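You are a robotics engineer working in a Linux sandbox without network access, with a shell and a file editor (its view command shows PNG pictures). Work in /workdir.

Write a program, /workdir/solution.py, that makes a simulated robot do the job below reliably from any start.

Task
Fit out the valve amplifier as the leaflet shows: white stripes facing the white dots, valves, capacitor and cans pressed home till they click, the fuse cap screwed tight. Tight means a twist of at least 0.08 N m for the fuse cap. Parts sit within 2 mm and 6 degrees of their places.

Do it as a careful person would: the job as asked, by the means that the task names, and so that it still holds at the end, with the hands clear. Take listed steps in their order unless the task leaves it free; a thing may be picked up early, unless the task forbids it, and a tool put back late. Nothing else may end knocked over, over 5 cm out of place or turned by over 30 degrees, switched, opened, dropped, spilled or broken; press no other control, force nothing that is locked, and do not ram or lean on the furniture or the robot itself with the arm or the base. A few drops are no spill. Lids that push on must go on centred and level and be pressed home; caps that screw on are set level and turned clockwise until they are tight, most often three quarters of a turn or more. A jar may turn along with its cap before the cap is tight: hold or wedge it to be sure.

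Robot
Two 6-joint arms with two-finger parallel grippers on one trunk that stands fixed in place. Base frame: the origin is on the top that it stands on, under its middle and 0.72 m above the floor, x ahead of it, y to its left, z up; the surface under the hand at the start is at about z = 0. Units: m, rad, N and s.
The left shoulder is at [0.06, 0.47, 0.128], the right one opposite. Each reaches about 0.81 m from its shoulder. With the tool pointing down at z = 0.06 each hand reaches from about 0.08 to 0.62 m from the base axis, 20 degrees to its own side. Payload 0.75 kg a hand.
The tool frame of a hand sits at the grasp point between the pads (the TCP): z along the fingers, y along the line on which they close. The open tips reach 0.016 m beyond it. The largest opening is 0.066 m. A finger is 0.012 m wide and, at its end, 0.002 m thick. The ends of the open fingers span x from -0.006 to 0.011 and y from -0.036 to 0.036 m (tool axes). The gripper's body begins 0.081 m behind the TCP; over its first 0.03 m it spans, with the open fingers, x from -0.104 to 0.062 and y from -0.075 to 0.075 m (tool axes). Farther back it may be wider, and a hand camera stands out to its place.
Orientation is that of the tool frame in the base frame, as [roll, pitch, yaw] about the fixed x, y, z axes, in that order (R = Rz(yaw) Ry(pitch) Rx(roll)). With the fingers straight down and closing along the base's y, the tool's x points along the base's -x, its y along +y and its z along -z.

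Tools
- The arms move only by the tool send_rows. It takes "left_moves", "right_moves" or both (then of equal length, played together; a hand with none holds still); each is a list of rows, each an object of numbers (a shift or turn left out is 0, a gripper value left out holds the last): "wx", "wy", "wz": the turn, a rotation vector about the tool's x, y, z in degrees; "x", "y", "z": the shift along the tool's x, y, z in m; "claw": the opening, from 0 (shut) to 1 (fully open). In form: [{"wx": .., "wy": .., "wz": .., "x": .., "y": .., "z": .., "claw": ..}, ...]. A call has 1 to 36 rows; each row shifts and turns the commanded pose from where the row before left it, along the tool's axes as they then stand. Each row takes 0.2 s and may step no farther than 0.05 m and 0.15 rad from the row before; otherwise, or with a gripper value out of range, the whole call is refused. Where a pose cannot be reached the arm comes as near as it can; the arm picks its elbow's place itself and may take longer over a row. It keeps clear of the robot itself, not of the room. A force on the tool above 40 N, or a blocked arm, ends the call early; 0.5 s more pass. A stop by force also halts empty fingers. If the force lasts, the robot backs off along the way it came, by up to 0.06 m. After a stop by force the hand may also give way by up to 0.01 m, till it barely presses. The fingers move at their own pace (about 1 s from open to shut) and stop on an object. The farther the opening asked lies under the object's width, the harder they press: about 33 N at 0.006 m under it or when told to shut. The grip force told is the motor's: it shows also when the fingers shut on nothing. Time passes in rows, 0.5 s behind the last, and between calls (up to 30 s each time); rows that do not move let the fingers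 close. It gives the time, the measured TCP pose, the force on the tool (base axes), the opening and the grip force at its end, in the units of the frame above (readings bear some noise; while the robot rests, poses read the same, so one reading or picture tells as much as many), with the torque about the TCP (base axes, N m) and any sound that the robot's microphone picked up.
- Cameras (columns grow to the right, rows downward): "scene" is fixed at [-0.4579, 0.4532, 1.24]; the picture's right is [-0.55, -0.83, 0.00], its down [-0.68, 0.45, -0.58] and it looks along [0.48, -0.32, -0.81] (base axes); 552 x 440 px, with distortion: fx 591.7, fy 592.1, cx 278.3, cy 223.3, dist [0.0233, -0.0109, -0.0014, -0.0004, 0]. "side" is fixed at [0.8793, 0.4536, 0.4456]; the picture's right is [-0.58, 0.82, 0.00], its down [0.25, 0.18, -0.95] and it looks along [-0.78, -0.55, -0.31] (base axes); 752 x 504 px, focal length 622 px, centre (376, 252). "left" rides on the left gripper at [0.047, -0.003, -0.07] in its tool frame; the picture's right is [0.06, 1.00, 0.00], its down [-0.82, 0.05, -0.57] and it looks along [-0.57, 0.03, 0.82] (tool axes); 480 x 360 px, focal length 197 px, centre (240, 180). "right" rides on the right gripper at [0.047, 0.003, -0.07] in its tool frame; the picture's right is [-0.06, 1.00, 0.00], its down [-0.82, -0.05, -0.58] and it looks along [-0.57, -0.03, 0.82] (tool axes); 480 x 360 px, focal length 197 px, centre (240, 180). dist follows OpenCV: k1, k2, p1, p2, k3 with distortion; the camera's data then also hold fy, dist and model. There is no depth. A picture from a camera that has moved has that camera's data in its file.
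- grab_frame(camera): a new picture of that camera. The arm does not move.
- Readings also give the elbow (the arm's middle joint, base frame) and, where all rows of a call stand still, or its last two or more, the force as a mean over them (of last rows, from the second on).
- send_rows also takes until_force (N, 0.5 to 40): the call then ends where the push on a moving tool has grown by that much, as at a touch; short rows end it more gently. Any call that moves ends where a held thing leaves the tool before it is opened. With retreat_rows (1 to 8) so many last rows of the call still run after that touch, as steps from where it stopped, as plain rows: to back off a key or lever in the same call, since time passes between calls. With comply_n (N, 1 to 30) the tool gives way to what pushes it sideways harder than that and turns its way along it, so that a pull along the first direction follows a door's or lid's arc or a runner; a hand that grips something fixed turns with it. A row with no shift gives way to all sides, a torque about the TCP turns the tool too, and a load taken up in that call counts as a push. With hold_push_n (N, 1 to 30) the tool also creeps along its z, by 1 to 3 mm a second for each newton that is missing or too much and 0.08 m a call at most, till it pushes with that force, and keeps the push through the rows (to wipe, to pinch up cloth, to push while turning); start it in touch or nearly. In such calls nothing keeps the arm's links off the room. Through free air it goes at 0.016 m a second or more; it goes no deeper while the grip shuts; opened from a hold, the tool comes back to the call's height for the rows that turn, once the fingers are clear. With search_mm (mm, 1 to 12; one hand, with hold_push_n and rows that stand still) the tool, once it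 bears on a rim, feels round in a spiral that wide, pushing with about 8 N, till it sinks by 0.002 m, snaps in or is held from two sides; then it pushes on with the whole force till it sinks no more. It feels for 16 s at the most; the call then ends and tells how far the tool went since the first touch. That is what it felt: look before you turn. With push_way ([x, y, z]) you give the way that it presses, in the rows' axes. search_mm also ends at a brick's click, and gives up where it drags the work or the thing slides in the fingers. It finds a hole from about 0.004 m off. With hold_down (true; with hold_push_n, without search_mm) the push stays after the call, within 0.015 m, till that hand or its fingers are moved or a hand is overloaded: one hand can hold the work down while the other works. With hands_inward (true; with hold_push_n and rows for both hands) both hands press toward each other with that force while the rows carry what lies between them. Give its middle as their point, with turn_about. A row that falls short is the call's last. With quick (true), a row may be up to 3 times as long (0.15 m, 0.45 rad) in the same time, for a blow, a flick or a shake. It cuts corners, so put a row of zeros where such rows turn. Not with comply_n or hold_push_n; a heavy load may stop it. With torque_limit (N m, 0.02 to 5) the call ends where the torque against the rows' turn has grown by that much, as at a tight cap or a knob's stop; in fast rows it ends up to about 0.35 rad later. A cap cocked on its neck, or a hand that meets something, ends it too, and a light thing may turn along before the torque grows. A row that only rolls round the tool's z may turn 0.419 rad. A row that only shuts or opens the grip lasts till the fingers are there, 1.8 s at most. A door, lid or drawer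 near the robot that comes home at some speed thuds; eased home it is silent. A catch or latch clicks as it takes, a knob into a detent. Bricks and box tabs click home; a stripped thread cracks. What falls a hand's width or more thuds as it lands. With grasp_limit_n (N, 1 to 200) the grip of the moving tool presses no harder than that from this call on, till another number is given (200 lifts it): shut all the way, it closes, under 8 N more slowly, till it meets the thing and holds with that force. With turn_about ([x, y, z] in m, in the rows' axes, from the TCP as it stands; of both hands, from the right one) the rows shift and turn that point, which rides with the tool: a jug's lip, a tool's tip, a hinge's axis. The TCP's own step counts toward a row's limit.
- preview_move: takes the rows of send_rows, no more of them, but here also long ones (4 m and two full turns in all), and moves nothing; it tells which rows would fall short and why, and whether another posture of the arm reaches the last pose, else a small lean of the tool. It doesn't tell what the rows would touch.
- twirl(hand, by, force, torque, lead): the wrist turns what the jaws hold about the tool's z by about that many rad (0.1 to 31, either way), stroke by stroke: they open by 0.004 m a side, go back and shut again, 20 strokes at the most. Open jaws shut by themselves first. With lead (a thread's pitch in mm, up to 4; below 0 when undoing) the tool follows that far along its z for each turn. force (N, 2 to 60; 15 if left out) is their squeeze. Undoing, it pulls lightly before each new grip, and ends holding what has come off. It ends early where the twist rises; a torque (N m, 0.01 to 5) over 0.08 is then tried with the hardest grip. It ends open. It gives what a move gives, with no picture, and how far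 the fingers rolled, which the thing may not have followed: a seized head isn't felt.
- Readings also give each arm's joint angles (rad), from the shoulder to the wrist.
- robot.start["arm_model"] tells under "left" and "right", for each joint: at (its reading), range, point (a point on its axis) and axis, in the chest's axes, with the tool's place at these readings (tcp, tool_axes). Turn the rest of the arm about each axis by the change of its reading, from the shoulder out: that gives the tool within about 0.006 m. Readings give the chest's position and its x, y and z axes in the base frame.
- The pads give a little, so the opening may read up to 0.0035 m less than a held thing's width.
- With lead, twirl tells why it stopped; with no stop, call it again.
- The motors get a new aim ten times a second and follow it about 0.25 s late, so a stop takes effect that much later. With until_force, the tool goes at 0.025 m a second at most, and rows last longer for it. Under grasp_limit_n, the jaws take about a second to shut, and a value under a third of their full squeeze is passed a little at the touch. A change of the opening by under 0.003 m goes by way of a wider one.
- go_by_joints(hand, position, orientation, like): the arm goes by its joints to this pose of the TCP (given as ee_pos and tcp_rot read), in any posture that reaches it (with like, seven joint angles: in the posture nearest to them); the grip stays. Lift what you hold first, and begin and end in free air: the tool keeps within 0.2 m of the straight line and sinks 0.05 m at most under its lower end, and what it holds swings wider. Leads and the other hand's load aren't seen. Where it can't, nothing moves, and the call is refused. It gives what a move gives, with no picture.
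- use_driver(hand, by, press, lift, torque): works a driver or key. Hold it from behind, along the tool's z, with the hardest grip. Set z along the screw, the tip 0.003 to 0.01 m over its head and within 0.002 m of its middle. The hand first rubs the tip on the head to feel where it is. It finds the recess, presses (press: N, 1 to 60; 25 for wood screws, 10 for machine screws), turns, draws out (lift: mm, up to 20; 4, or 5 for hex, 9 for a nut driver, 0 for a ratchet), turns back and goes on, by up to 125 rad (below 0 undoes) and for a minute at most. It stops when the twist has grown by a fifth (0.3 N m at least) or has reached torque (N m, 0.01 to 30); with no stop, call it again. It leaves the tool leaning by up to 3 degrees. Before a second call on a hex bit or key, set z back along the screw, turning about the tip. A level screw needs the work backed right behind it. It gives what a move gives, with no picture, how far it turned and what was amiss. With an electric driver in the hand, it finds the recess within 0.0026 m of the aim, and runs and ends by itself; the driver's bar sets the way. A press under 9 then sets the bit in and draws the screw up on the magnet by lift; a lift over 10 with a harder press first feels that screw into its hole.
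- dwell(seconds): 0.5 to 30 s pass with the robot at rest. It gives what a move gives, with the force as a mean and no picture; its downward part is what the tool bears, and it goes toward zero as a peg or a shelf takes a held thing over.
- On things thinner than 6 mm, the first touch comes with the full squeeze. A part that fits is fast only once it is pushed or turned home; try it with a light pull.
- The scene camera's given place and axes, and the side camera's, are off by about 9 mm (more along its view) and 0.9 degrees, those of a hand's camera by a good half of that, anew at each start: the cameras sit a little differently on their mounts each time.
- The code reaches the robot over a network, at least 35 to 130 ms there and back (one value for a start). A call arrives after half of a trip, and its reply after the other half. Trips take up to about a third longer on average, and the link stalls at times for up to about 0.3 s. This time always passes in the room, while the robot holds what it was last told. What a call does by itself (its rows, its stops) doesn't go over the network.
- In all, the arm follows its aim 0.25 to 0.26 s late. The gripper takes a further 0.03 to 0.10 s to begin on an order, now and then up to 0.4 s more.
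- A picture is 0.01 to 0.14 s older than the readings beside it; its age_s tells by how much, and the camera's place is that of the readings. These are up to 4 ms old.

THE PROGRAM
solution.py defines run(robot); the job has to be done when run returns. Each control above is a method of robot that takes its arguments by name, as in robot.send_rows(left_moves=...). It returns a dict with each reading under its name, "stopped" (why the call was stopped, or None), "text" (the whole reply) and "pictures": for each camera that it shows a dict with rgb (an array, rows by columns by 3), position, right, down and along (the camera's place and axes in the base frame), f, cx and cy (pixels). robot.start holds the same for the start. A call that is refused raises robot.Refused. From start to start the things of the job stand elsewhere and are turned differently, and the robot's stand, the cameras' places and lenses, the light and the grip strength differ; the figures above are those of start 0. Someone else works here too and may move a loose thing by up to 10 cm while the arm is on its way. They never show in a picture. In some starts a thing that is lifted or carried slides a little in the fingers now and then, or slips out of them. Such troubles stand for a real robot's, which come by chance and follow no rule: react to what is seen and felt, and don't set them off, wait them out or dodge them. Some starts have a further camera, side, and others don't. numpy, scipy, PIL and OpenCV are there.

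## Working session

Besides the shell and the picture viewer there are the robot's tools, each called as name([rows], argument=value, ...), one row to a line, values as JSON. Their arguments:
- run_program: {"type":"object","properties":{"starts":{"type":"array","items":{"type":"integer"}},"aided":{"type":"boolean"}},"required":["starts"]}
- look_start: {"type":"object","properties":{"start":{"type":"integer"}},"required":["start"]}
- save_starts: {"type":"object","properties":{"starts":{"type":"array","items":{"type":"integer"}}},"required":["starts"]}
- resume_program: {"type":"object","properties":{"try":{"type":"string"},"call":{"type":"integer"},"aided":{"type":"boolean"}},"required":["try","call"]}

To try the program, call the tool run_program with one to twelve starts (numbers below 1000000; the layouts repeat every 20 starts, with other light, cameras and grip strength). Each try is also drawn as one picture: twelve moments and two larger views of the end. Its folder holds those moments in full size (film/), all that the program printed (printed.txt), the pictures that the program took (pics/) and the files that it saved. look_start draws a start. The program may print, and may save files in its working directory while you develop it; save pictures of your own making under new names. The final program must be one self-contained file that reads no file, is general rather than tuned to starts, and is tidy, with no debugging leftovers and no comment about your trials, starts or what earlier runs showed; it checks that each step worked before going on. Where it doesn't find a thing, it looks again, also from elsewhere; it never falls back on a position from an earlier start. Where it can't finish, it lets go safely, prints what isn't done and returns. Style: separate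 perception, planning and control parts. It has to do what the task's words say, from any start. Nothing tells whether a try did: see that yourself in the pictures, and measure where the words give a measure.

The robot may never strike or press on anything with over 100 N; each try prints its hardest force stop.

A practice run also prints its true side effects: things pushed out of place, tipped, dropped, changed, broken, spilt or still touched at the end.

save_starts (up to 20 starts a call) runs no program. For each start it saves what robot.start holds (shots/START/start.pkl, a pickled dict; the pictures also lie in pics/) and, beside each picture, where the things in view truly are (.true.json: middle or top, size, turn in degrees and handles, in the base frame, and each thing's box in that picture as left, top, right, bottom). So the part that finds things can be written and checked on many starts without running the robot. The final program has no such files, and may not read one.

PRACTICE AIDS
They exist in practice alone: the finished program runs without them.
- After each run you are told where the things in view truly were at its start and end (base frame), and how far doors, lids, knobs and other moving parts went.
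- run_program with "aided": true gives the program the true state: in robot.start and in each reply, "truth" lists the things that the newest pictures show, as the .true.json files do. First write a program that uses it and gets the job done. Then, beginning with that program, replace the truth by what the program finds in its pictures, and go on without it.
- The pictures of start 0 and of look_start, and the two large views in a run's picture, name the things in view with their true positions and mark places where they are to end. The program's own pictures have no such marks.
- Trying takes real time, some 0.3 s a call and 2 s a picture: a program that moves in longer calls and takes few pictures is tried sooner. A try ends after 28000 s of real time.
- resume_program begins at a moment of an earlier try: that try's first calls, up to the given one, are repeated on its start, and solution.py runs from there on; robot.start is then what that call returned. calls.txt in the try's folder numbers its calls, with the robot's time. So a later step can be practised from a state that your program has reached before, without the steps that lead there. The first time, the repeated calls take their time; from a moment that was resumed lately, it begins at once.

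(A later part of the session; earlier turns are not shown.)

```bash
cd /workdir && cat src/10_geometry.py src/20_shapes.py src/25_models.py src/30_picture.py
```

```text
import contextlib
import re

import cv2
import numpy as np
from scipy.spatial.transform import Rotation

MM = 1e-3
DEG = np.pi / 180


# ---------------------------------------------------------------------------
# Geometry: poses are 4x4 matrices, twists are [shift, rotation vector].
# ---------------------------------------------------------------------------

def pose(rot=np.eye(3), pos=(0, 0, 0)):
    m = np.eye(4)
    m[:3, :3], m[:3, 3] = rot, pos
    return m


def shift(x=0.0, y=0.0, z=0.0):
    return pose(pos=(x, y, z))


def turn(x=0.0, y=0.0, z=0.0):
    return pose(cv2.Rodrigues(np.array([x, y, z], float))[0])


def flat(x, y, yaw):
    return shift(x, y) @ turn(z=yaw)


def inverse(m):
    return pose(m[:3, :3].T, -m[:3, :3].T @ m[:3, 3])


def from_twist(v):
    return shift(*v[:3]) @ turn(*v[3:])


def to_twist(m):
    return np.r_[m[:3, 3], Rotation.from_matrix(m[:3, :3]).as_rotvec()]


def apply(m, points):
    return np.asarray(points, float) @ m[:3, :3].T + m[:3, 3]


def adjoint(m):
    """Maps a small twist given in the frame m to the frame that m is given in."""
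    rot = m[:3, :3]
    return np.block([[rot, np.cross(m[:3, 3], rot.T).T], [np.zeros((3, 3)), rot]])


def from_axes(axes, pos):
    u, _, vt = np.linalg.svd(np.array(axes, float).T)
    return pose(u @ vt, pos)


def heading(m):
    return np.arctan2(m[1, 0], m[0, 0])


def norm(v, axis=-1):
    return np.linalg.norm(v, axis=axis)


def spread(shifts, turns):
    """Covariance of a twist from its standard deviations."""
    return np.diag(np.r_[np.broadcast_to(shifts, 3), np.broadcast_to(turns, 3)] ** 2)


# ---------------------------------------------------------------------------
# Shapes: the edges that a thing shows and the solids with which it hides others.
# ---------------------------------------------------------------------------

class Shape:
    """Edge and solid model of a rigid thing; all sizes are given in millimetres."""

    def __init__(self):
        self.points, self.tangents = np.zeros((0, 3)), np.zeros((0, 3))
        self.walls, self.tubes, self.boxes = [], [], []

    def _add(self, points, tangents):
        self.points = np.vstack([self.points, points * MM])
        self.tangents = np.vstack([self.tangents, tangents])
        return self

    def line(self, a, b, step=5.0):
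        a, b = np.array(a, float), np.array(b, float)
        n = int(np.ceil(norm(b - a) / step))
        t = (np.arange(n)[:, None] + 0.5) / n
        return self._add(a + t * (b - a), np.tile((b - a) / norm(b - a), (n, 1)))

    def circle(self, z, r, at=(0, 0)):
        n = int(10 + 1.5 * r)
        a = (np.arange(n) + 0.5) * 2 * np.pi / n
        c, s = np.cos(a), np.sin(a)
        return self._add(np.c_[at[0] + r * c, at[1] + r * s, np.full(n, z)], np.c_[-s, c, 0 * a])

    def rectangle(self, z, half_x, half_y):
        corners = [(-half_x, -half_y, z), (half_x, -half_y, z), (half_x, half_y, z), (-half_x, half_y, z)]
        for a, b in zip(corners, corners[1:] + corners[:1]):
            self.line(a, b)
        return self

    def wall(self, profile, at=(0, 0), step=2.5):
        """A turned surface, [(z, radius), ...]; its outline depends on where it is seen from."""
        for (z0, r0), (z1, r1) in zip(profile, profile[1:]):
            n = int(np.ceil(np.hypot(z1 - z0, r1 - r0) / step))
            for t in (np.arange(n) + 0.5) / n:
                self.walls.append((at[0] * MM, at[1] * MM, (z0 + t * (z1 - z0)) * MM, (r0 + t * (r1 - r0)) * MM,
                                   (r1 - r0) / (z1 - z0)))
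        return self

    def solid(self, z0, z1, outer, inner=0.0, at=(0, 0)):
        self.tubes.append(np.array([*at, z0, z1, outer, inner]) * MM)
        return self

    def box(self, low, high):
        self.boxes.append(np.array([low, high]) * MM)
        return self

    def tube(self, z0, z1, outer, inner=0.0, at=(0, 0)):
        for r in (outer, inner) if inner else (outer,):
            self.circle(z0, r, at).circle(z1, r, at)
        return self.wall([(z0, outer), (z1, outer)], at, 4.0).solid(z0, z1, outer, inner, at)

    def outline(self, eye):
        """Points and tangents of the edges that face a viewer at eye."""
        points, tangents = [self.points], [self.tangents]
        if self.walls:
            x, y, z, r, slope = np.array(self.walls).T
            reach = (r + slope * (eye[2] - z)) / np.hypot(eye[0] - x, eye[1] - y)
            for side in (-1, 1):
                a = np.arctan2(eye[1] - y, eye[0] - x) + side * np.arccos(np.clip(reach, -1, 1))
                c, s, seen = np.cos(a), np.sin(a), abs(reach) < 0.98
                points.append(np.c_[x + r * c, y + r * s, z][seen])
                tangents.append(np.c_[slope * c, slope * s, np.ones(len(z))][seen])
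        points, tangents = np.vstack(points), np.vstack(tangents)
        seen = ~self.hides(points, eye)
        return points[seen], tangents[seen]

    def hides(self, points, eye, margin=-0.05 * MM):
        """Which of the points lie behind this shape's solids, grown by margin."""
        ray = eye - points
        ray[abs(ray) < 1e-9] = 1e-9
        hidden = np.zeros(len(points), bool)
        for x, y, z0, z1, outer, inner in self.tubes:
            t = np.sort(np.clip((np.array([z0 - margin, z1 + margin])[:, None] - points[:, 2]) / ray[:, 2], 0, 1), 0)
            a, b = points[:, :2] - (x, y) + t[:, :, None] * ray[:, :2]
            along = np.clip(-(a * (b - a)).sum(1) / (((b - a) ** 2).sum(1) + 1e-14), 0, 1)
            hidden |= ((t[1] > t[0]) & (norm(a + along[:, None] * (b - a)) < outer + margin)
                       & (np.maximum(norm(a), norm(b)) > inner - margin))
        for low, high in self.boxes:
            t = np.sort([(low - margin - points) / ray, (high + margin - points) / ray], 0)
            hidden |= np.minimum(t[1].min(1), 1) > np.maximum(t[0].max(1), 0)
        return hidden

    def top_near(self, points, reach):
        """Height of the tallest solid within reach of the points, as seen from above."""
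        flat_points = points[:, :2]
        tops = [z1 for x, y, _, z1, outer, _ in self.tubes if norm(flat_points - (x, y)).min() < outer + reach]
        tops += [high[2] for low, high in self.boxes
                 if norm(flat_points - np.clip(flat_points, low[:2], high[:2])).min() < reach]
        return max(tops, default=0.0)


# ---------------------------------------------------------------------------
# The kit, in millimetres. A fixture's frame lies on the table under its middle, x to the right
# and y away from the robot. A part's frame lies at its foot; a stripe faces its -y.
# ---------------------------------------------------------------------------

DECK = 56.0    # height of the chassis' top
BOARD = 9.0    # height of a board's top
OCTAL_SOCKETS = [(-56, 40), (0, 40), (56, 40)]
NOVAL_SOCKETS = [(0, -38), (56, -38), (112, -38)]
RING = (-64, -38)
FUSE_HOLDER = (-126, -38)


def chassis_shape():
    shape = Shape().rectangle(DECK, 158.5, 78.3).box((-158, -78, 0), (158, 78, DECK - 2))
    for at in OCTAL_SOCKETS:
        shape.tube(DECK, DECK + 12, 17.75, 11.3, at).circle(DECK, 4.1, (at[0], 16.2))
    for at in NOVAL_SOCKETS:
        shape.tube(DECK, DECK + 10.2, 12.5, 7.4, at)
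    shape.tube(DECK, DECK + 12.3, 21.2, 19.1, RING)
    shape.tube(DECK, DECK + 10.7, 11.9, 0, FUSE_HOLDER).tube(DECK + 10.7, DECK + 19.9, 6.8, 4.6, FUSE_HOLDER)
    return shape.box((-157, 9, DECK), (-95, 70, 116)).box((95, 9, DECK), (157, 70, 110))


def large_board_shape():
    shape = Shape().rectangle(BOARD, 84.5, 104.5)
    for at in (-40, 68), (40, 68), (-40, 0):
        shape.tube(BOARD, 21.5, 15.5, 11.3, at)
    return shape.tube(BOARD, 23.4, 8.9, 4.8, (40, -68))


def small_board_shape():
    shape = Shape().rectangle(BOARD, 74.5, 104.5)
    for y in -66, 0, 66:
        shape.tube(BOARD, 16.5, 12, 7.4, (-34, y))
    return shape


def valve_base_shape():
    return Shape().tube(12, 32, 16.4).solid(0, 12, 10).circle(35.4, 15.1)


def rectifier_shape():
    shape = valve_base_shape().solid(36, 88, 10).circle(88.6, 12.5)
    return shape.wall([(88.6, 12.5), (92, 11.6), (95, 9.4), (97, 6.5)], step=1.5).solid(88.6, 93, 10.8).solid(93, 96, 7)


def output_shape():
    return valve_base_shape().solid(36, 87, 10).circle(87.6, 11.6).solid(78, 83, 13)


def cap_shape():
    shape = Shape().circle(25.6, 11.4).circle(0, 12.1)
    return shape.wall([(0, 12.1), (24, 12.1)], step=4).solid(0, 23, 12.1).solid(23, 25.5, 11.3)


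def capacitor_shape():
    shape = Shape().tube(2, 56.7, 17.4).solid(0, 2, 17)
    return shape.circle(58.5, 13.9).circle(45, 17.5).circle(48.7, 17.5)


def preamp_shape():
    shape = Shape().circle(51.3, 8.5).circle(44, 10.1).solid(44, 48.5, 9.9).solid(48.5, 51, 8.3)
    return shape.wall([(10, 10.6), (44, 10.3), (48, 10)], step=4).solid(0, 44, 7)


def can_shape():
    shape = Shape().circle(63.4, 13.4).circle(63.4, 5.8).circle(0.5, 15.6)
    return shape.wall([(1, 15.5), (50, 15)], step=4).solid(0.5, 50, 14.9).solid(50, 63.3, 13.3)


class Kind:
    """A sort of part. The fingertips come down to the height grip, where it is width wide."""

    def __init__(self, name, shape, radius, height, grip, width, striped=False):
        self.name, self.shape, self.striped = name, shape, striped
        self.radius, self.height, self.grip, self.width = radius * MM, height * MM, grip * MM, width * MM


RECTIFIER = Kind("rectifier", rectifier_shape(), 19.5, 98, 58, 38, striped=True)
OUTPUT = Kind("output valve", output_shape(), 16.5, 91, 58, 30, striped=True)
CAPACITOR = Kind("capacitor", capacitor_shape(), 17.5, 58, 34, 35)
FUSE = Kind("fuse", Shape().tube(0, 32.3, 3), 3, 32, 23, 6)
CAP = Kind("fuse cap", cap_shape(), 12.5, 26, 13, 25)
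PREAMP = Kind("preamp valve", preamp_shape(), 10.5, 53, 28, 21)
CAN = Kind("can", can_shape(), 15.5, 63, 40, 31)

# What each board is packed with: kind and the place of its foot.
LARGE_BOARD_KIT = [(RECTIFIER, (-40, 68, 10)), (OUTPUT, (40, 68, 10)), (OUTPUT, (-40, 0, 10)),
                   (CAPACITOR, (40, 0, 9)), (FUSE, (40, -68, 9)), (CAP, (-40, -68, 9))]
SMALL_BOARD_KIT = [(kind, (x, y, z)) for kind, x, z in ((PREAMP, -34, 10), (CAN, 34, 9)) for y in (-66, 0, 66)]
LEAFLET_ROOM = 115  # the leaflet stands behind the small board: the hands go no farther than this from its middle

FINGERTIP = 16 * MM  # how far the tips reach beyond the TCP
OPENING = 66 * MM


def finger_corners(opening, side):
    """Near and far corner of a fingertip and the ends of the edges that rise from them, in mm (tool axes)."""
    corners = np.array([(8.98, 0.25, 16.04), (-0.84, -0.1, 15.18), (14.43, 13.54, -12), (-19.09, 4.96, -35)])
    return (corners + (0, opening / MM / 2, 0)) * (1, side, 1)


def fingers_shape(opening):
    shape = Shape()
    for side in 1, -1:
        near, far, near_end, far_end = finger_corners(opening, side)
        shape.line(near, far, 0.7).line(near, near_end, 1.2).line(far, far_end, 1.8)
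    return shape


# ---------------------------------------------------------------------------
# Perception: fitting edge models to pictures.
# ---------------------------------------------------------------------------

class Picture:
    """A camera picture with its lens and its edges."""

    BINS = 8

    def __init__(self, data):
        self.rgb = np.asarray(data["rgb"])
        self.height, self.width = self.rgb.shape[:2]
        self.focal = np.array([data["f"], data.get("fy", data["f"])])
        self.centre = np.array([data["cx"], data["cy"]]) - 0.5
        self.dist = data.get("dist")
        self.given_pose = from_axes([data["right"], data["down"], data["along"]], data["position"])
        self.smooth = cv2.GaussianBlur(self.rgb.astype(np.float32), (0, 0), 0.7)
        self.blocked = np.zeros((self.height, self.width), bool)
        self.distances = self._edge_distances()

    def _edge_distances(self):
        """For each direction of edge, the distance from every pixel to the nearest such edge."""
        soft = cv2.GaussianBlur(self.smooth, (0, 0), 0.6)
        gain = 250 / (soft.mean(2, keepdims=True) + 15)
        dx, dy = (cv2.Sobel(soft, cv2.CV_32F, i, 1 - i) * gain for i in (1, 0))
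        best = (dx ** 2 + dy ** 2).argmax(2)[..., None]
        dx, dy = (np.take_along_axis(d, best, 2)[..., 0] for d in (dx, dy))
        edges = cv2.Canny(dx.astype(np.int16), dy.astype(np.int16), 50, 90, L2gradient=True) > 0
        direction = np.arctan2(dy, dx) * self.BINS / np.pi
        maps = []
        for k in range(self.BINS):
            near = abs((direction - k + self.BINS / 2) % self.BINS - self.BINS / 2) < 1
            maps.append(cv2.distanceTransform((~(edges & near)).astype(np.uint8), cv2.DIST_L2, 3))
        return np.array(maps)

    def project(self, points):
        p = points[..., :2] / np.maximum(points[..., 2:], 1e-3)
        if self.dist is not None:
            k1, k2, p1, p2, k3 = self.dist
            x, y, r2 = p[..., 0], p[..., 1], np.minimum((p ** 2).sum(-1), 1.5)
            g = 1 + r2 * (k1 + r2 * (k2 + r2 * k3))
            p = np.stack([x * g + 2 * p1 * x * y + p2 * (r2 + 2 * x * x),
                          y * g + 2 * p2 * x * y + p1 * (r2 + 2 * y * y)], -1)
        return p * self.focal + self.centre

    def index(self, pixels):
        return (np.clip(np.rint(pixels[..., 1]), 0, self.height - 1).astype(int),
                np.clip(np.rint(pixels[..., 0]), 0, self.width - 1).astype(int))

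    def shows(self, pixels):
        inside = ((pixels > 3) & (pixels < (self.width - 4, self.height - 4))).all(-1)
        return inside & ~self.blocked[self.index(pixels)]

    def colours(self, pixels):
        pixels = pixels.astype(np.float32)
        return cv2.remap(self.smooth, pixels[..., 0], pixels[..., 1], cv2.INTER_LINEAR,
                         borderMode=cv2.BORDER_REPLICATE)

    def normals(self, points, tangents):
        along = self.project(points + 1e-4 * tangents) - self.project(points)
        return along[..., ::-1] * (1, -1) / (norm(along)[..., None] + 1e-12)

    def closeness(self, pixels, normals, reach):
        """From 1 on an edge of the same direction down to 0 at reach pixels from one."""
        k = np.rint(np.arctan2(normals[..., 1], normals[..., 0]) * self.BINS / np.pi).astype(int) % self.BINS
        return np.maximum(1 - self.distances[(k, *self.index(pixels))] / reach, 0)

    def find_edges(self, pixels, normals, reach):
        """Offset along each normal to the likeliest edge, and that edge's weight (0: none)."""
        steps = np.arange(-reach - 1, reach + 1.01, 0.5)
        line = pixels[:, None] + steps[:, None] * normals[:, None]
        side = (normals[:, ::-1] * (-1, 1))[:, None]
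        profile = sum(self.colours(line + k * side) for k in (-1, 0, 1)) / 3
        slope = norm(profile[:, 2:] - profile[:, :-2])
        before, middle, after = slope[:, :-2], slope[:, 1:-1], slope[:, 2:]
        contrast = np.minimum(middle / (profile[:, 2:-2].mean(2) + 15), 0.25)
        steps = steps[2:-2]
        merit = ((middle >= before) & (middle > after)) * contrast * np.exp(-(steps / reach) ** 2)
        pick = np.arange(len(pixels)), merit.argmax(1)
        bend = np.minimum(before[pick] - 2 * middle[pick] + after[pick], -1e-6)
        offset = steps[pick[1]] + np.clip(0.25 * (before[pick] - after[pick]) / bend, -0.5, 0.5)
        return offset, (merit[pick] > 0) * (contrast[pick] > 0.05) * np.minimum(contrast[pick] / 0.2, 1)


class Fit:
    """Pose of a thing in a camera's frame, with what the picture alone says about its twist."""

    def __init__(self, where, information, support, count):
        self.pose, self.information, self.support, self.count = where, information, support, count


class Fitter:
    """Fits a pose to views: pairs of a picture and a function that gives the edges to be seen at a pose.

    The pose is that of the thing in the camera's frame; twists are in the thing's own frame.
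    """

    EDGE_NOISE = 1.0  # pixels; generous, as the errors of neighbouring points go together

    def __init__(self, views, guess, covariance):
        self.views, self.guess = views, guess
        values, vectors = np.linalg.eigh(covariance)
        self.basis = vectors * np.sqrt(np.maximum(values, 1e-14))

    def _pose(self, state):
        return self.guess @ from_twist(self.basis @ state)

    def _edges(self, state):
        """For each view: the picture, pixels, normals and the pixels' derivatives by the twist."""
        where = self._pose(state)
        for picture, edges in self.views:
            points, tangents = edges(where)
            seen = apply(where, points)
            keep = (seen[:, 2] > 10 * MM) & picture.shows(picture.project(seen))
            if keep.any():
                points, seen = points[keep], seen[keep]
                pixels = picture.project(seen)
                moves = [np.tile(e, (len(points), 1)) for e in np.eye(3)] + [np.cross(e, points) for e in np.eye(3)]
                slopes = np.stack([picture.project(seen + 1e-5 * m @ where[:3, :3].T) - pixels for m in moves], -1)
                yield picture, pixels, picture.normals(seen, tangents[keep] @ where[:3, :3].T), slopes / 1e-5

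    def _search(self, keep):
        """A few distinct starting states, from a random search that narrows down."""
        views = [(picture, pixels[::n], normals[::n], slopes[::n] @ self.basis)
                 for picture, pixels, normals, slopes in self._edges(np.zeros(6))
                 for n in [1 + len(pixels) // 250]]
        if not views:
            return []
        slopes = np.concatenate([v[3] for v in views])
        gains, axes = np.linalg.eigh(np.einsum("nij,nik->jk", slopes, slopes) / len(slopes))
        gains = np.sqrt(np.maximum(gains, 1e-9))  # pixels moved by one standard deviation
        rng = np.random.default_rng(0)
        states = np.vstack([np.zeros(6), rng.normal(0, 1.3, (2500, 6)) * np.minimum(gains / 3, 1)])
        for reach in (10, 6, 4, 2.5):
            merit = np.zeros(len(states))
            for picture, pixels, normals, moves in views:
                moved = pixels + (states @ (moves @ axes).reshape(-1, 6).T).reshape(len(states), -1, 2)
                merit += picture.closeness(moved, normals, reach).sum(1)
            states = states[np.argsort(0.003 * (states ** 2).sum(1) - merit / len(slopes))]
            best = []
            while len(states) and len(best) < 12:
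                best.append(states[0])
                states = states[norm((states - states[0]) * gains) > 0.5 * reach]
            jitter = rng.normal(0, 1, (len(best), 100, 6)) * np.minimum(0.2 * reach / gains, 0.7)
            states = np.vstack([best, (np.array(best)[:, None] + jitter).reshape(-1, 6)])
        return [axes @ s for s in best[:keep]]

    def _refine(self, state):
        for reach in (3, 3, 2, 2, 1.5, 1.5):
            information, pull, found, count = np.zeros((6, 6)), np.zeros(6), 0.0, 0
            for picture, pixels, normals, slopes in self._edges(state):
                offset, weight = picture.find_edges(pixels, normals, reach)
                found += ((weight > 0) * np.exp(-(offset / 0.9) ** 2)).sum()
                count += len(pixels)
                weight = weight / (1 + (offset / (0.33 * reach)) ** 2) / self.EDGE_NOISE ** 2
                rows = np.einsum("ni,nij->nj", normals, slopes)
                information += rows.T @ (rows * weight[:, None])
                pull += rows.T @ (weight * offset)
            state = state + np.linalg.solve(self.basis.T @ information @ self.basis + np.eye(6),
                                            self.basis.T @ pull - state)
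        return Fit(self._pose(state), information, found / max(count, 1), count), state

    def fit(self, starts=3):
        results = [self._refine(s) for s in [np.zeros(6)] + (self._search(starts) if starts else [])]
        return max(results, key=lambda r: r[0].support - 0.003 * r[1] @ r[1])[0]
```

```bash
cd /workdir && cat src/40_scene.py src/50_plan.py
```

```text
# ---------------------------------------------------------------------------
# Perception: what lies where, as each hand sees it.
# ---------------------------------------------------------------------------

class Fixture:
    """The chassis or a board, with the parts that stand on it or near it."""

    def __init__(self, name, shape, top, kit=(), room=np.inf):
        self.name, self.shape, self.top = name, shape, top * MM
        self.room = room * MM  # how far behind its middle a hand may go
        self.pose = None       # where a camera last saw it
        self.moves = 0         # how often it was missed there
        self.parts = []
        for kind, foot in kit:
            Part(kind, self, foot)

    def shown(self):
        return [(self.shape, np.eye(4))] + [(p.kind.shape, p.place) for p in self.parts if not p.lost]

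    def gap(self, point):
        """How far a point of its own frame lies outside its footprint."""
        return norm(np.maximum(abs(point[:2]) - abs(self.shape.points[:, :2]).max(0), 0))


class Part:
    """A loose part; place is its pose on its host, which is a fixture or a hand's eye."""

    def __init__(self, kind, board, foot):
        self.kind, self.host = kind, None
        self.board, self.home = board, shift(*np.array(foot) * MM)
        self.stripe_seen = False  # whether place has been turned to the stripe
        self.put(board, self.home)

    def put(self, host, place):
        if self.host is not None:
            self.host.parts.remove(self)
        host.parts.append(self)
        self.host, self.place, self.lost = host, place, False
        self.seat, self.fast = None, False  # the leaflet's seat that it is in, and whether it is home there

    def lose(self, host, place):
        """Marks it as missing, to be looked for round that place."""
        self.put(host, place)
        self.lost, self.stripe_seen = True, False


def visible_edges(shown, others, eye):
    """Edges of the shown (shape, pose) pairs that none of these or of the others hides from the eye."""
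    points, tangents, owners = [], [], []
    for k, (shape, where) in enumerate(shown):
        p, t = shape.outline(apply(inverse(where), eye))
        points.append(apply(where, p))
        tangents.append(t @ where[:3, :3].T)
        owners.append(np.full(len(p), k))
    points, tangents, owners = np.vstack(points), np.vstack(tangents), np.concatenate(owners)
    seen = np.ones(len(points), bool)
    for k, (shape, where) in enumerate(shown + others):
        back = inverse(where)
        seen &= (owners == k) | ~shape.hides(apply(back, points), apply(back, eye), 0.3 * MM)
    return points[seen], tangents[seen]


def fit_shapes(view, shown, others, guess, covariance, starts=3):
    """Fits the frame that carries the shown shapes. guess and others are given in the readings' frame."""
    to_camera = inverse(view.camera)
    others = [(shape, to_camera @ where) for shape, where in others]

    def edges(where):
        back = inverse(where)
        return visible_edges(shown, [(shape, back @ other) for shape, other in others], back[:3, 3])

    fit = Fitter([(view.picture, edges)], to_camera @ guess, covariance).fit(starts)
    fit.pose = view.camera @ fit.pose
    fit.covariance = np.linalg.solve(np.eye(6) + covariance @ fit.information, covariance)
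    return fit


def search_plane(view, shown, plane, extent, step, turns=(0.0,), keep=4):
    """The likeliest distinct poses of the shown shapes, slid by up to extent along a plane and turned."""
    picture, to_camera = view.picture, inverse(view.camera) @ plane
    eye = inverse(to_camera)[:3, 3]
    grid = lambda ticks: np.array([(x, y, 0.0) for x in ticks for y in ticks])
    offsets, tiles = grid((np.arange(16) - 7.5) * step), int(np.ceil(extent / (16 * step) - 0.5))
    blur = 2 + step * picture.focal[0] / norm(eye)
    found = []
    for centre in grid(np.arange(-tiles, tiles + 1) * 16 * step):
        points, tangents = visible_edges(shown, [], eye - centre)
        n = 1 + len(points) // 130
        for angle in turns:
            where = to_camera @ flat(*centre[:2], angle)
            seen = apply(where, points[::n])
            normals = picture.normals(seen, tangents[::n] @ where[:3, :3].T)
            seen = seen + (offsets @ to_camera[:3, :3].T)[:, None]
            pixels = picture.project(seen)
            merit = ((picture.closeness(pixels, normals, blur) - 0.25) * picture.shows(pixels)).mean(1)
            found.append((merit.max(), *(centre + offsets[merit.argmax()])[:2], angle))
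    best = []
    for _, x, y, angle in sorted(found, reverse=True):
        if len(best) < keep and all(np.hypot(x - a, y - b) > 5 * step for a, b, _ in best):
            best.append((x, y, angle))
    return [plane @ flat(*place) for place in best]


def find_stripe(view, where, others):
    """By how much a valve's stripe is turned from its frame's -y, and how plainly its two edges show."""
    angles = np.arange(-180, 180) * DEG
    outward = np.c_[np.sin(angles), -np.cos(angles), 0 * angles]
    rings = (15.8, 30.5), (16.5, 30.5), (17, 29), (17, 26), (17, 23)  # over the base's rim and down its wall
    points = apply(where, [(outward * r + (0, 0, z)) * MM for r, z in rings])
    pixels = view.picture.project(apply(inverse(view.camera), points))
    eye = view.camera[:3, 3]
    towards = apply(inverse(where), eye) * (1, 1, 0)
    seen = (outward @ towards > 18 * MM + 0.1 * norm(towards)) & view.picture.shows(pixels).all(0)
    for shape, other in others:
        seen &= ~shape.hides(apply(inverse(other), points[2]), apply(inverse(other), eye))
    around = lambda values, low, high: np.mean([np.roll(values, -k) for k in range(low, high + 1)], 0)
    white = np.log(view.picture.colours(pixels).min(2) + 15).mean(0)
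    step = around(white, 1, 5) - around(white, -5, -1)
    up, down = np.maximum(np.roll(step, 12), 0), np.maximum(-np.roll(step, -12), 0)
    contrast = np.sqrt(up * down) * (around(seen, -17, 17) == 1)
    k = contrast.argmax()
    weight = np.maximum(np.roll(up + down, 6 - k)[:13] - 0.6 * (up + down)[k], 1e-9)
    return angles[k] + weight @ np.arange(-6, 7) * DEG / weight.sum(), contrast[k]


class View:
    """A picture of a hand camera and the tool pose read with it."""

    def __init__(self, picture, tool, mount):
        self.picture, self.tool, self.camera = picture, tool, tool @ mount


class Track:
    """A fixture's pose in the frame of one arm's readings.

    The readings are off by an error that changes slowly with the posture. The track takes that
    error in, and grows less sure of it as the arm moves.
    """

    def __init__(self, where, covariance, tool, moves):
        self.pose, self.covariance, self.tool, self.moves = where, covariance, tool, moves

    def covariance_at(self, tool):
        step = to_twist(inverse(self.tool) @ tool)
        way, angle = norm(step[:3]), norm(step[3:])
        drift = spread(0.5 * MM + 0.02 * way + 0.003 * angle, 0.2 * DEG + 0.06 * way + 0.01 * angle)
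        lever = adjoint(inverse(self.pose) @ tool)
        return self.covariance + lever @ drift @ lever.T


class Eye:
    """A hand camera: how it is mounted, where it sees the fixtures, and what the hand holds."""

    def __init__(self, arm, first_picture, fixtures):
        self.arm, self.fixtures = arm, fixtures
        self.tracks, self.parts = {}, []
        self.given_mount = inverse(arm.tool) @ Picture(first_picture).given_pose
        self.mount = self.given_mount

    def calibrate(self, shots):
        """Finds the camera's true place from the fingers' outlines in (picture data, opening) pairs."""
        lever = adjoint(self.given_mount)
        covariance = lever @ spread(4.5 * MM, 0.4 * DEG) @ lever.T
        views = []
        for data, opening in shots:
            floor = int(0.4 * np.median(data["rgb"][20:120]))  # blanks the edges within the dark fingers
            shape = fingers_shape(opening)
            views.append((Picture(dict(data, rgb=np.maximum(data["rgb"], floor))),
                          lambda where, shape=shape: (shape.points, shape.tangents)))
        fit = Fitter(views, inverse(self.given_mount), covariance).fit(6)
        self.mount = inverse(fit.pose)
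        return fit.support

    def view(self, data, tool, opening):
        picture = Picture(data)
        mask = np.zeros(picture.blocked.shape, np.uint8)
        for side in 1, -1:
            corners = apply(inverse(self.mount), finger_corners(opening, side) * MM)
            near, far, near_end, far_end = picture.project(corners)
            outline = [near, far, far + 8 * (far_end - far), near + 12 * (near_end - near)]
            cv2.fillPoly(mask, [np.array(outline, np.int32)], 1)
        picture.blocked = cv2.dilate(mask, np.ones((7, 7) if opening > 10 * MM else (1, 1))) > 0
        return View(picture, tool, self.mount)

    def look(self):
        return self.view(self.arm.grab(), self.arm.tool, self.arm.opening)

    def knows(self, fixture):
        return fixture in self.tracks and self.tracks[fixture].moves == fixture.moves

    def layout(self):
        """The fixtures' poses: from this camera where it is up to date, else as last seen by either."""
        return {f: self.tracks[f].pose if self.knows(f) else f.pose for f in self.fixtures if f.pose is not None}

    def where(self, thing):
        """The pose of a part or a seat in the frame of this arm's readings."""
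        return (self.arm.tool if thing.host is self else self.layout()[thing.host]) @ thing.place

    def solids(self, without):
        """Shapes and poses of all known things but those named."""
        layout = self.layout()
        parts = [p for host in [self, *layout] for p in host.parts if not p.lost and p not in without]
        return ([(f.shape, where) for f, where in layout.items() if f not in without]
                + [(p.kind.shape, self.where(p)) for p in parts])

    def ground(self, point):
        """The fixture nearest to a point, and the place under the point on that fixture or the table."""
        local = {f: apply(inverse(where), point) for f, where in self.layout().items()}
        host = min(local, key=lambda f: f.gap(local[f]))
        return host, shift(*local[host][:2], 0 if host.gap(local[host]) else host.top)

    def _fit_fixture(self, fixture, view, guess, covariance):
        return fit_shapes(view, fixture.shown(), self.solids([fixture, *fixture.parts]), guess, covariance)

    def _fit_part(self, part, view, guess, covariance):
        return fit_shapes(view, [(part.kind.shape, np.eye(4))], self.solids([part]), guess, covariance)

    def _track(self, fixture, view, fit):
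        correction = self.arm.level(fit.pose[:3, 2])
        view.tool, view.camera, fixture.pose = (correction @ m for m in (view.tool, view.camera, fit.pose))
        self.tracks[fixture] = Track(fixture.pose, fit.covariance, view.tool, fixture.moves)

    def find(self, fixture, view):
        """Searches the table under the hand for a fixture that roughly faces the robot."""
        plane = flat(*view.tool[:2, 3], -90 * DEG)
        guesses = search_plane(view, fixture.shown(), plane, 0.15, 4 * MM, np.arange(-42, 43, 3) * DEG, keep=4)
        covariance = spread([7 * MM, 7 * MM, 10 * MM], [3 * DEG, 3 * DEG, 2 * DEG])
        fit = max((self._fit_fixture(fixture, view, guess, covariance) for guess in guesses),
                  key=lambda fit: (fit.support - 0.3) * fit.count)
        found = fit.support > 0.52 and fit.count > 300
        if found:
            self._track(fixture, view, fit)
        return found

    def follow(self, fixture, view):
        """Brings a fixture's track up to date if it is in view; False if it isn't where it was."""
        track = self.tracks[fixture]
        fit = self._fit_fixture(fixture, view, track.pose, track.covariance_at(view.tool))
        if fit.count >= 80:
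            if fit.support < 0.42:
                fixture.moves += 1
                return False
            self._track(fixture, view, fit)
        return True

    def spot(self, part, view):
        """Fixtures and places on them or on the table where a lost part may stand, the likeliest first."""
        layout, kind, last = self.layout(), part.kind, self.where(part)
        table = layout[part.host] @ shift(*part.place[:2, 3])
        taken = [(self.where(p)[:2, 3], p.kind.radius) for f in layout for p in f.parts if not p.lost]
        found = []
        for level in BOARD / 2, DECK:
            plane = table @ shift(z=level * MM)
            for guess in search_plane(view, [(kind.shape, np.eye(4))], plane, 0.13, 2.5 * MM, keep=10):
                host, place = self.ground(guess[:3, 3])
                fit = self._fit_part(part, view, layout[host] @ place, spread([4 * MM, 4 * MM, 0], 0))
                place = inverse(layout[host]) @ fit.pose
                free = all(norm(fit.pose[:2, 3] - at) > 0.8 * (radius + kind.radius) for at, radius in taken)
                near = norm((fit.pose - last)[:2, 3]) < 0.14 and place[1, 3] < host.room
                if free and near and fit.count > 15 and fit.support > 0.45:
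                    found.append(((fit.support - 0.45) * fit.count, host, place))
        return [(host, place) for _, host, place in sorted(found, key=lambda entry: -entry[0])]

    def _refine(self, part, fit, support):
        if fit.support > support:
            part.place = part.place @ inverse(self.where(part)) @ fit.pose
        return fit.support > support

    def check_standing(self, part, view, support=0.42):
        """Refines the place of a standing part; False if less than that share of its edges shows there."""
        lever = adjoint(inverse(part.place))
        drift = np.diag(lever @ self.tracks[part.host].covariance_at(view.tool) @ lever.T)[:3] ** 0.5
        covariance = spread(np.maximum(drift - 1 * MM, 0) + (1.5 * MM, 1.5 * MM, 0), 0)
        return self._refine(part, self._fit_part(part, view, self.where(part), covariance), support)

    def check_held(self, part, view):
        """Measures how a part sits between the pads, in whose plane it can slide and swing."""
        where = self.where(part)
        lever = adjoint(inverse(where) @ view.tool @ shift(z=FINGERTIP - 5 * MM))

        def fit_with(play):
            covariance = spread([play * 1.2 * MM, 0.5 * MM, play * 1.5 * MM], [0.7 * DEG, play * 2 * DEG, 0])
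            return self._fit_part(part, view, where, lever @ covariance @ lever.T)

        fit = fit_with(1)
        if fit.support < 0.65 and (slid := fit_with(4)).support > fit.support + 0.2:
            fit = slid
        return self._refine(part, fit, 0.45)

    def check_stripe(self, part, view):
        """Turns a valve's frame to its stripe if this view shows it plainly."""
        angle, contrast = find_stripe(view, self.where(part), self.solids([part]))
        if contrast > 0.19:
            part.place = part.place @ turn(z=angle)
            part.stripe_seen = True


# ---------------------------------------------------------------------------
# Planning: the leaflet's steps, grasps, routes and the choice of hand.
# ---------------------------------------------------------------------------

class Seat:
    """A place for a part's foot on a fixture, given in millimetres.

    On its way down the foot has to pass the heights in gates, the last of which is the rim that it
    enters. hold tells what keeps the part there; push is the force that takes it home, in newtons.
    """

    def __init__(self, label, kind, host, foot, gates, hold=None, push=5):
        self.label, self.kind, self.host, self.hold, self.push = label, kind, host, hold, push
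        self.place, self.gates = shift(*np.array(foot) * MM), np.array(gates) * MM


def leaflet(chassis):
    """The seats in the order in which the leaflet fills them."""
    steps = [("rectifier", RECTIFIER, OCTAL_SOCKETS[0], 1, [11], "click", 12),
             ("middle output valve", OUTPUT, OCTAL_SOCKETS[1], 1, [11], "click", 12),
             ("right output valve", OUTPUT, OCTAL_SOCKETS[2], 1, [11], "click", 12),
             ("capacitor", CAPACITOR, RING, 0, [12.3], "click", 16),
             ("fuse", FUSE, FUSE_HOLDER, 0, [20], "bore", 5),
             ("fuse cap", CAP, FUSE_HOLDER, 13, [19, 7], "thread", 5)]
    row = list(zip(("left", "middle", "right"), NOVAL_SOCKETS))
    steps += [(side + " preamp valve", PREAMP, at, 3.3, [7], "click", 12) for side, at in row]
    steps += [(side + " can", CAN, at, 0, [56.5, 10.2], "click", 12) for side, at in row]
    return [Seat(label, kind, chassis, (*at, DECK + z), *rest) for label, kind, at, z, *rest in steps]


def waiting_places(part, chassis):
    """Where a part can be stood: its place on its board, spots on the deck and on the table before it."""
    foot = part.home[:3, 3] / MM
    rim = part.board.shape.top_near(np.array([foot]) * MM, 0) / MM - foot[2]
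    spots = [(part.board, foot, max(rim, 3))]
    spots += [(chassis, spot, 3) for spot in ((-26, -10, DECK), (28, -10, DECK), (-50, -115, 0), (0, -115, 0))]
    return [Seat("waiting " + part.kind.name, part.kind, host, spot, [gate]) for host, spot, gate in spots]


def pointing_down(x, y, z, pitch=0.0):
    return shift(x, y, z) @ turn(y=np.pi + pitch)


def grasp(kind):
    """The tool's pose on a part: from above, with the camera on the stripe's side."""
    centring = 0 if kind is CAP else 2 * MM  # the pads' middle; the cap has to turn about the tool's axis
    return pose(np.array([[0, -1, 0], [-1, 0, 0], [0, 0, -1.0]]), (0, centring, kind.grip + FINGERTIP))


def clearing(kind):
    """How far the hand rises from its grasp till the fingertips are over the part."""
    return kind.height - kind.grip + 14 * MM


def free_yaw(eye, part):
    """The least turn of the grasp that keeps the open fingers off the things round a standing part."""
    where, kind = eye.where(part), part.kind
    for yaw in np.array([0, -35, 35, -70, 70]) * DEG:
        fingers = apply(where @ turn(z=yaw), [(side * (kind.width / 2 + 13 * MM), 0, 0) for side in (1, -1)])
        tops = [other[2, 3] + top for shape, other in eye.solids([part])
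                if (top := shape.top_near(apply(inverse(other), fingers), 12 * MM))]
        if max(tops, default=0) < where[2, 3] + kind.grip:
            return yaw
    return 0.0


def survey_poses(x, y):
    """Poses from which to look for a fixture: over a spot, then from around it."""
    return [pointing_down(x + dx, y + dy, z, 20 * DEG)
            for dx, dy, z in ((0, 0, 0.23), (0, -0.07, 0.25), (0, 0.07, 0.25), (-0.05, 0, 0.21), (0.03, 0, 0.28))]


class Workspace:
    """How far an arm has to stretch with its tool pointing down."""

    def __init__(self, start, name):
        model = start["arm_model"][name]
        shoulder, elbow, wrist = (np.array(model["point"][k]) for k in (1, 3, 5))
        self.shoulder = shoulder + start["chest position"]
        self.length = norm(elbow - shoulder) + norm(wrist - elbow)
        self.hand = norm(np.array(model["tcp"]) - wrist)

    def stretch(self, tool):
        return norm(tool[:3, 3] + (0, 0, self.hand) - self.shoulder) / self.length

    def outward(self, tool):
        way = (tool[:3, 3] - self.shoulder) * (1, 1, 0)
        return way / norm(way)


def clear_height(eye, start, end):
    """The lowest height of the TCP at which the hand and its load pass over all between two poses."""
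    path = np.linspace(start[:3, 3], end[:3, 3], 40)
    bulges = [(55 * MM, FINGERTIP), (75 * MM, FINGERTIP - 45 * MM)]  # radius and depth under the TCP
    bulges += [(part.kind.radius + 14 * MM, part.place[2, 3]) for part in eye.parts]
    height = 0.0
    for fixture, where in eye.layout().items():
        points = apply(inverse(where), path)
        floor = np.max(path[:, 2] - points[:, 2])
        for radius, depth in bulges:
            tops = [fixture.shape.top_near(points, radius)]
            tops += [part.place[2, 3] + part.kind.height for part in fixture.parts
                     if norm(points[:, :2] - part.place[:2, 3]).min() < radius + part.kind.radius]
            height = max(height, floor + max(tops) + depth)
    return height + 18 * MM


def route(eye, start, end):
    """The ends of a crossing at a clear height: over the start and over the end."""
    height = max(clear_height(eye, start, end), min(start[2, 3], end[2, 3]))
    return [shift(z=max(height - where[2, 3], 0)) @ where for where in (start, end)]
```

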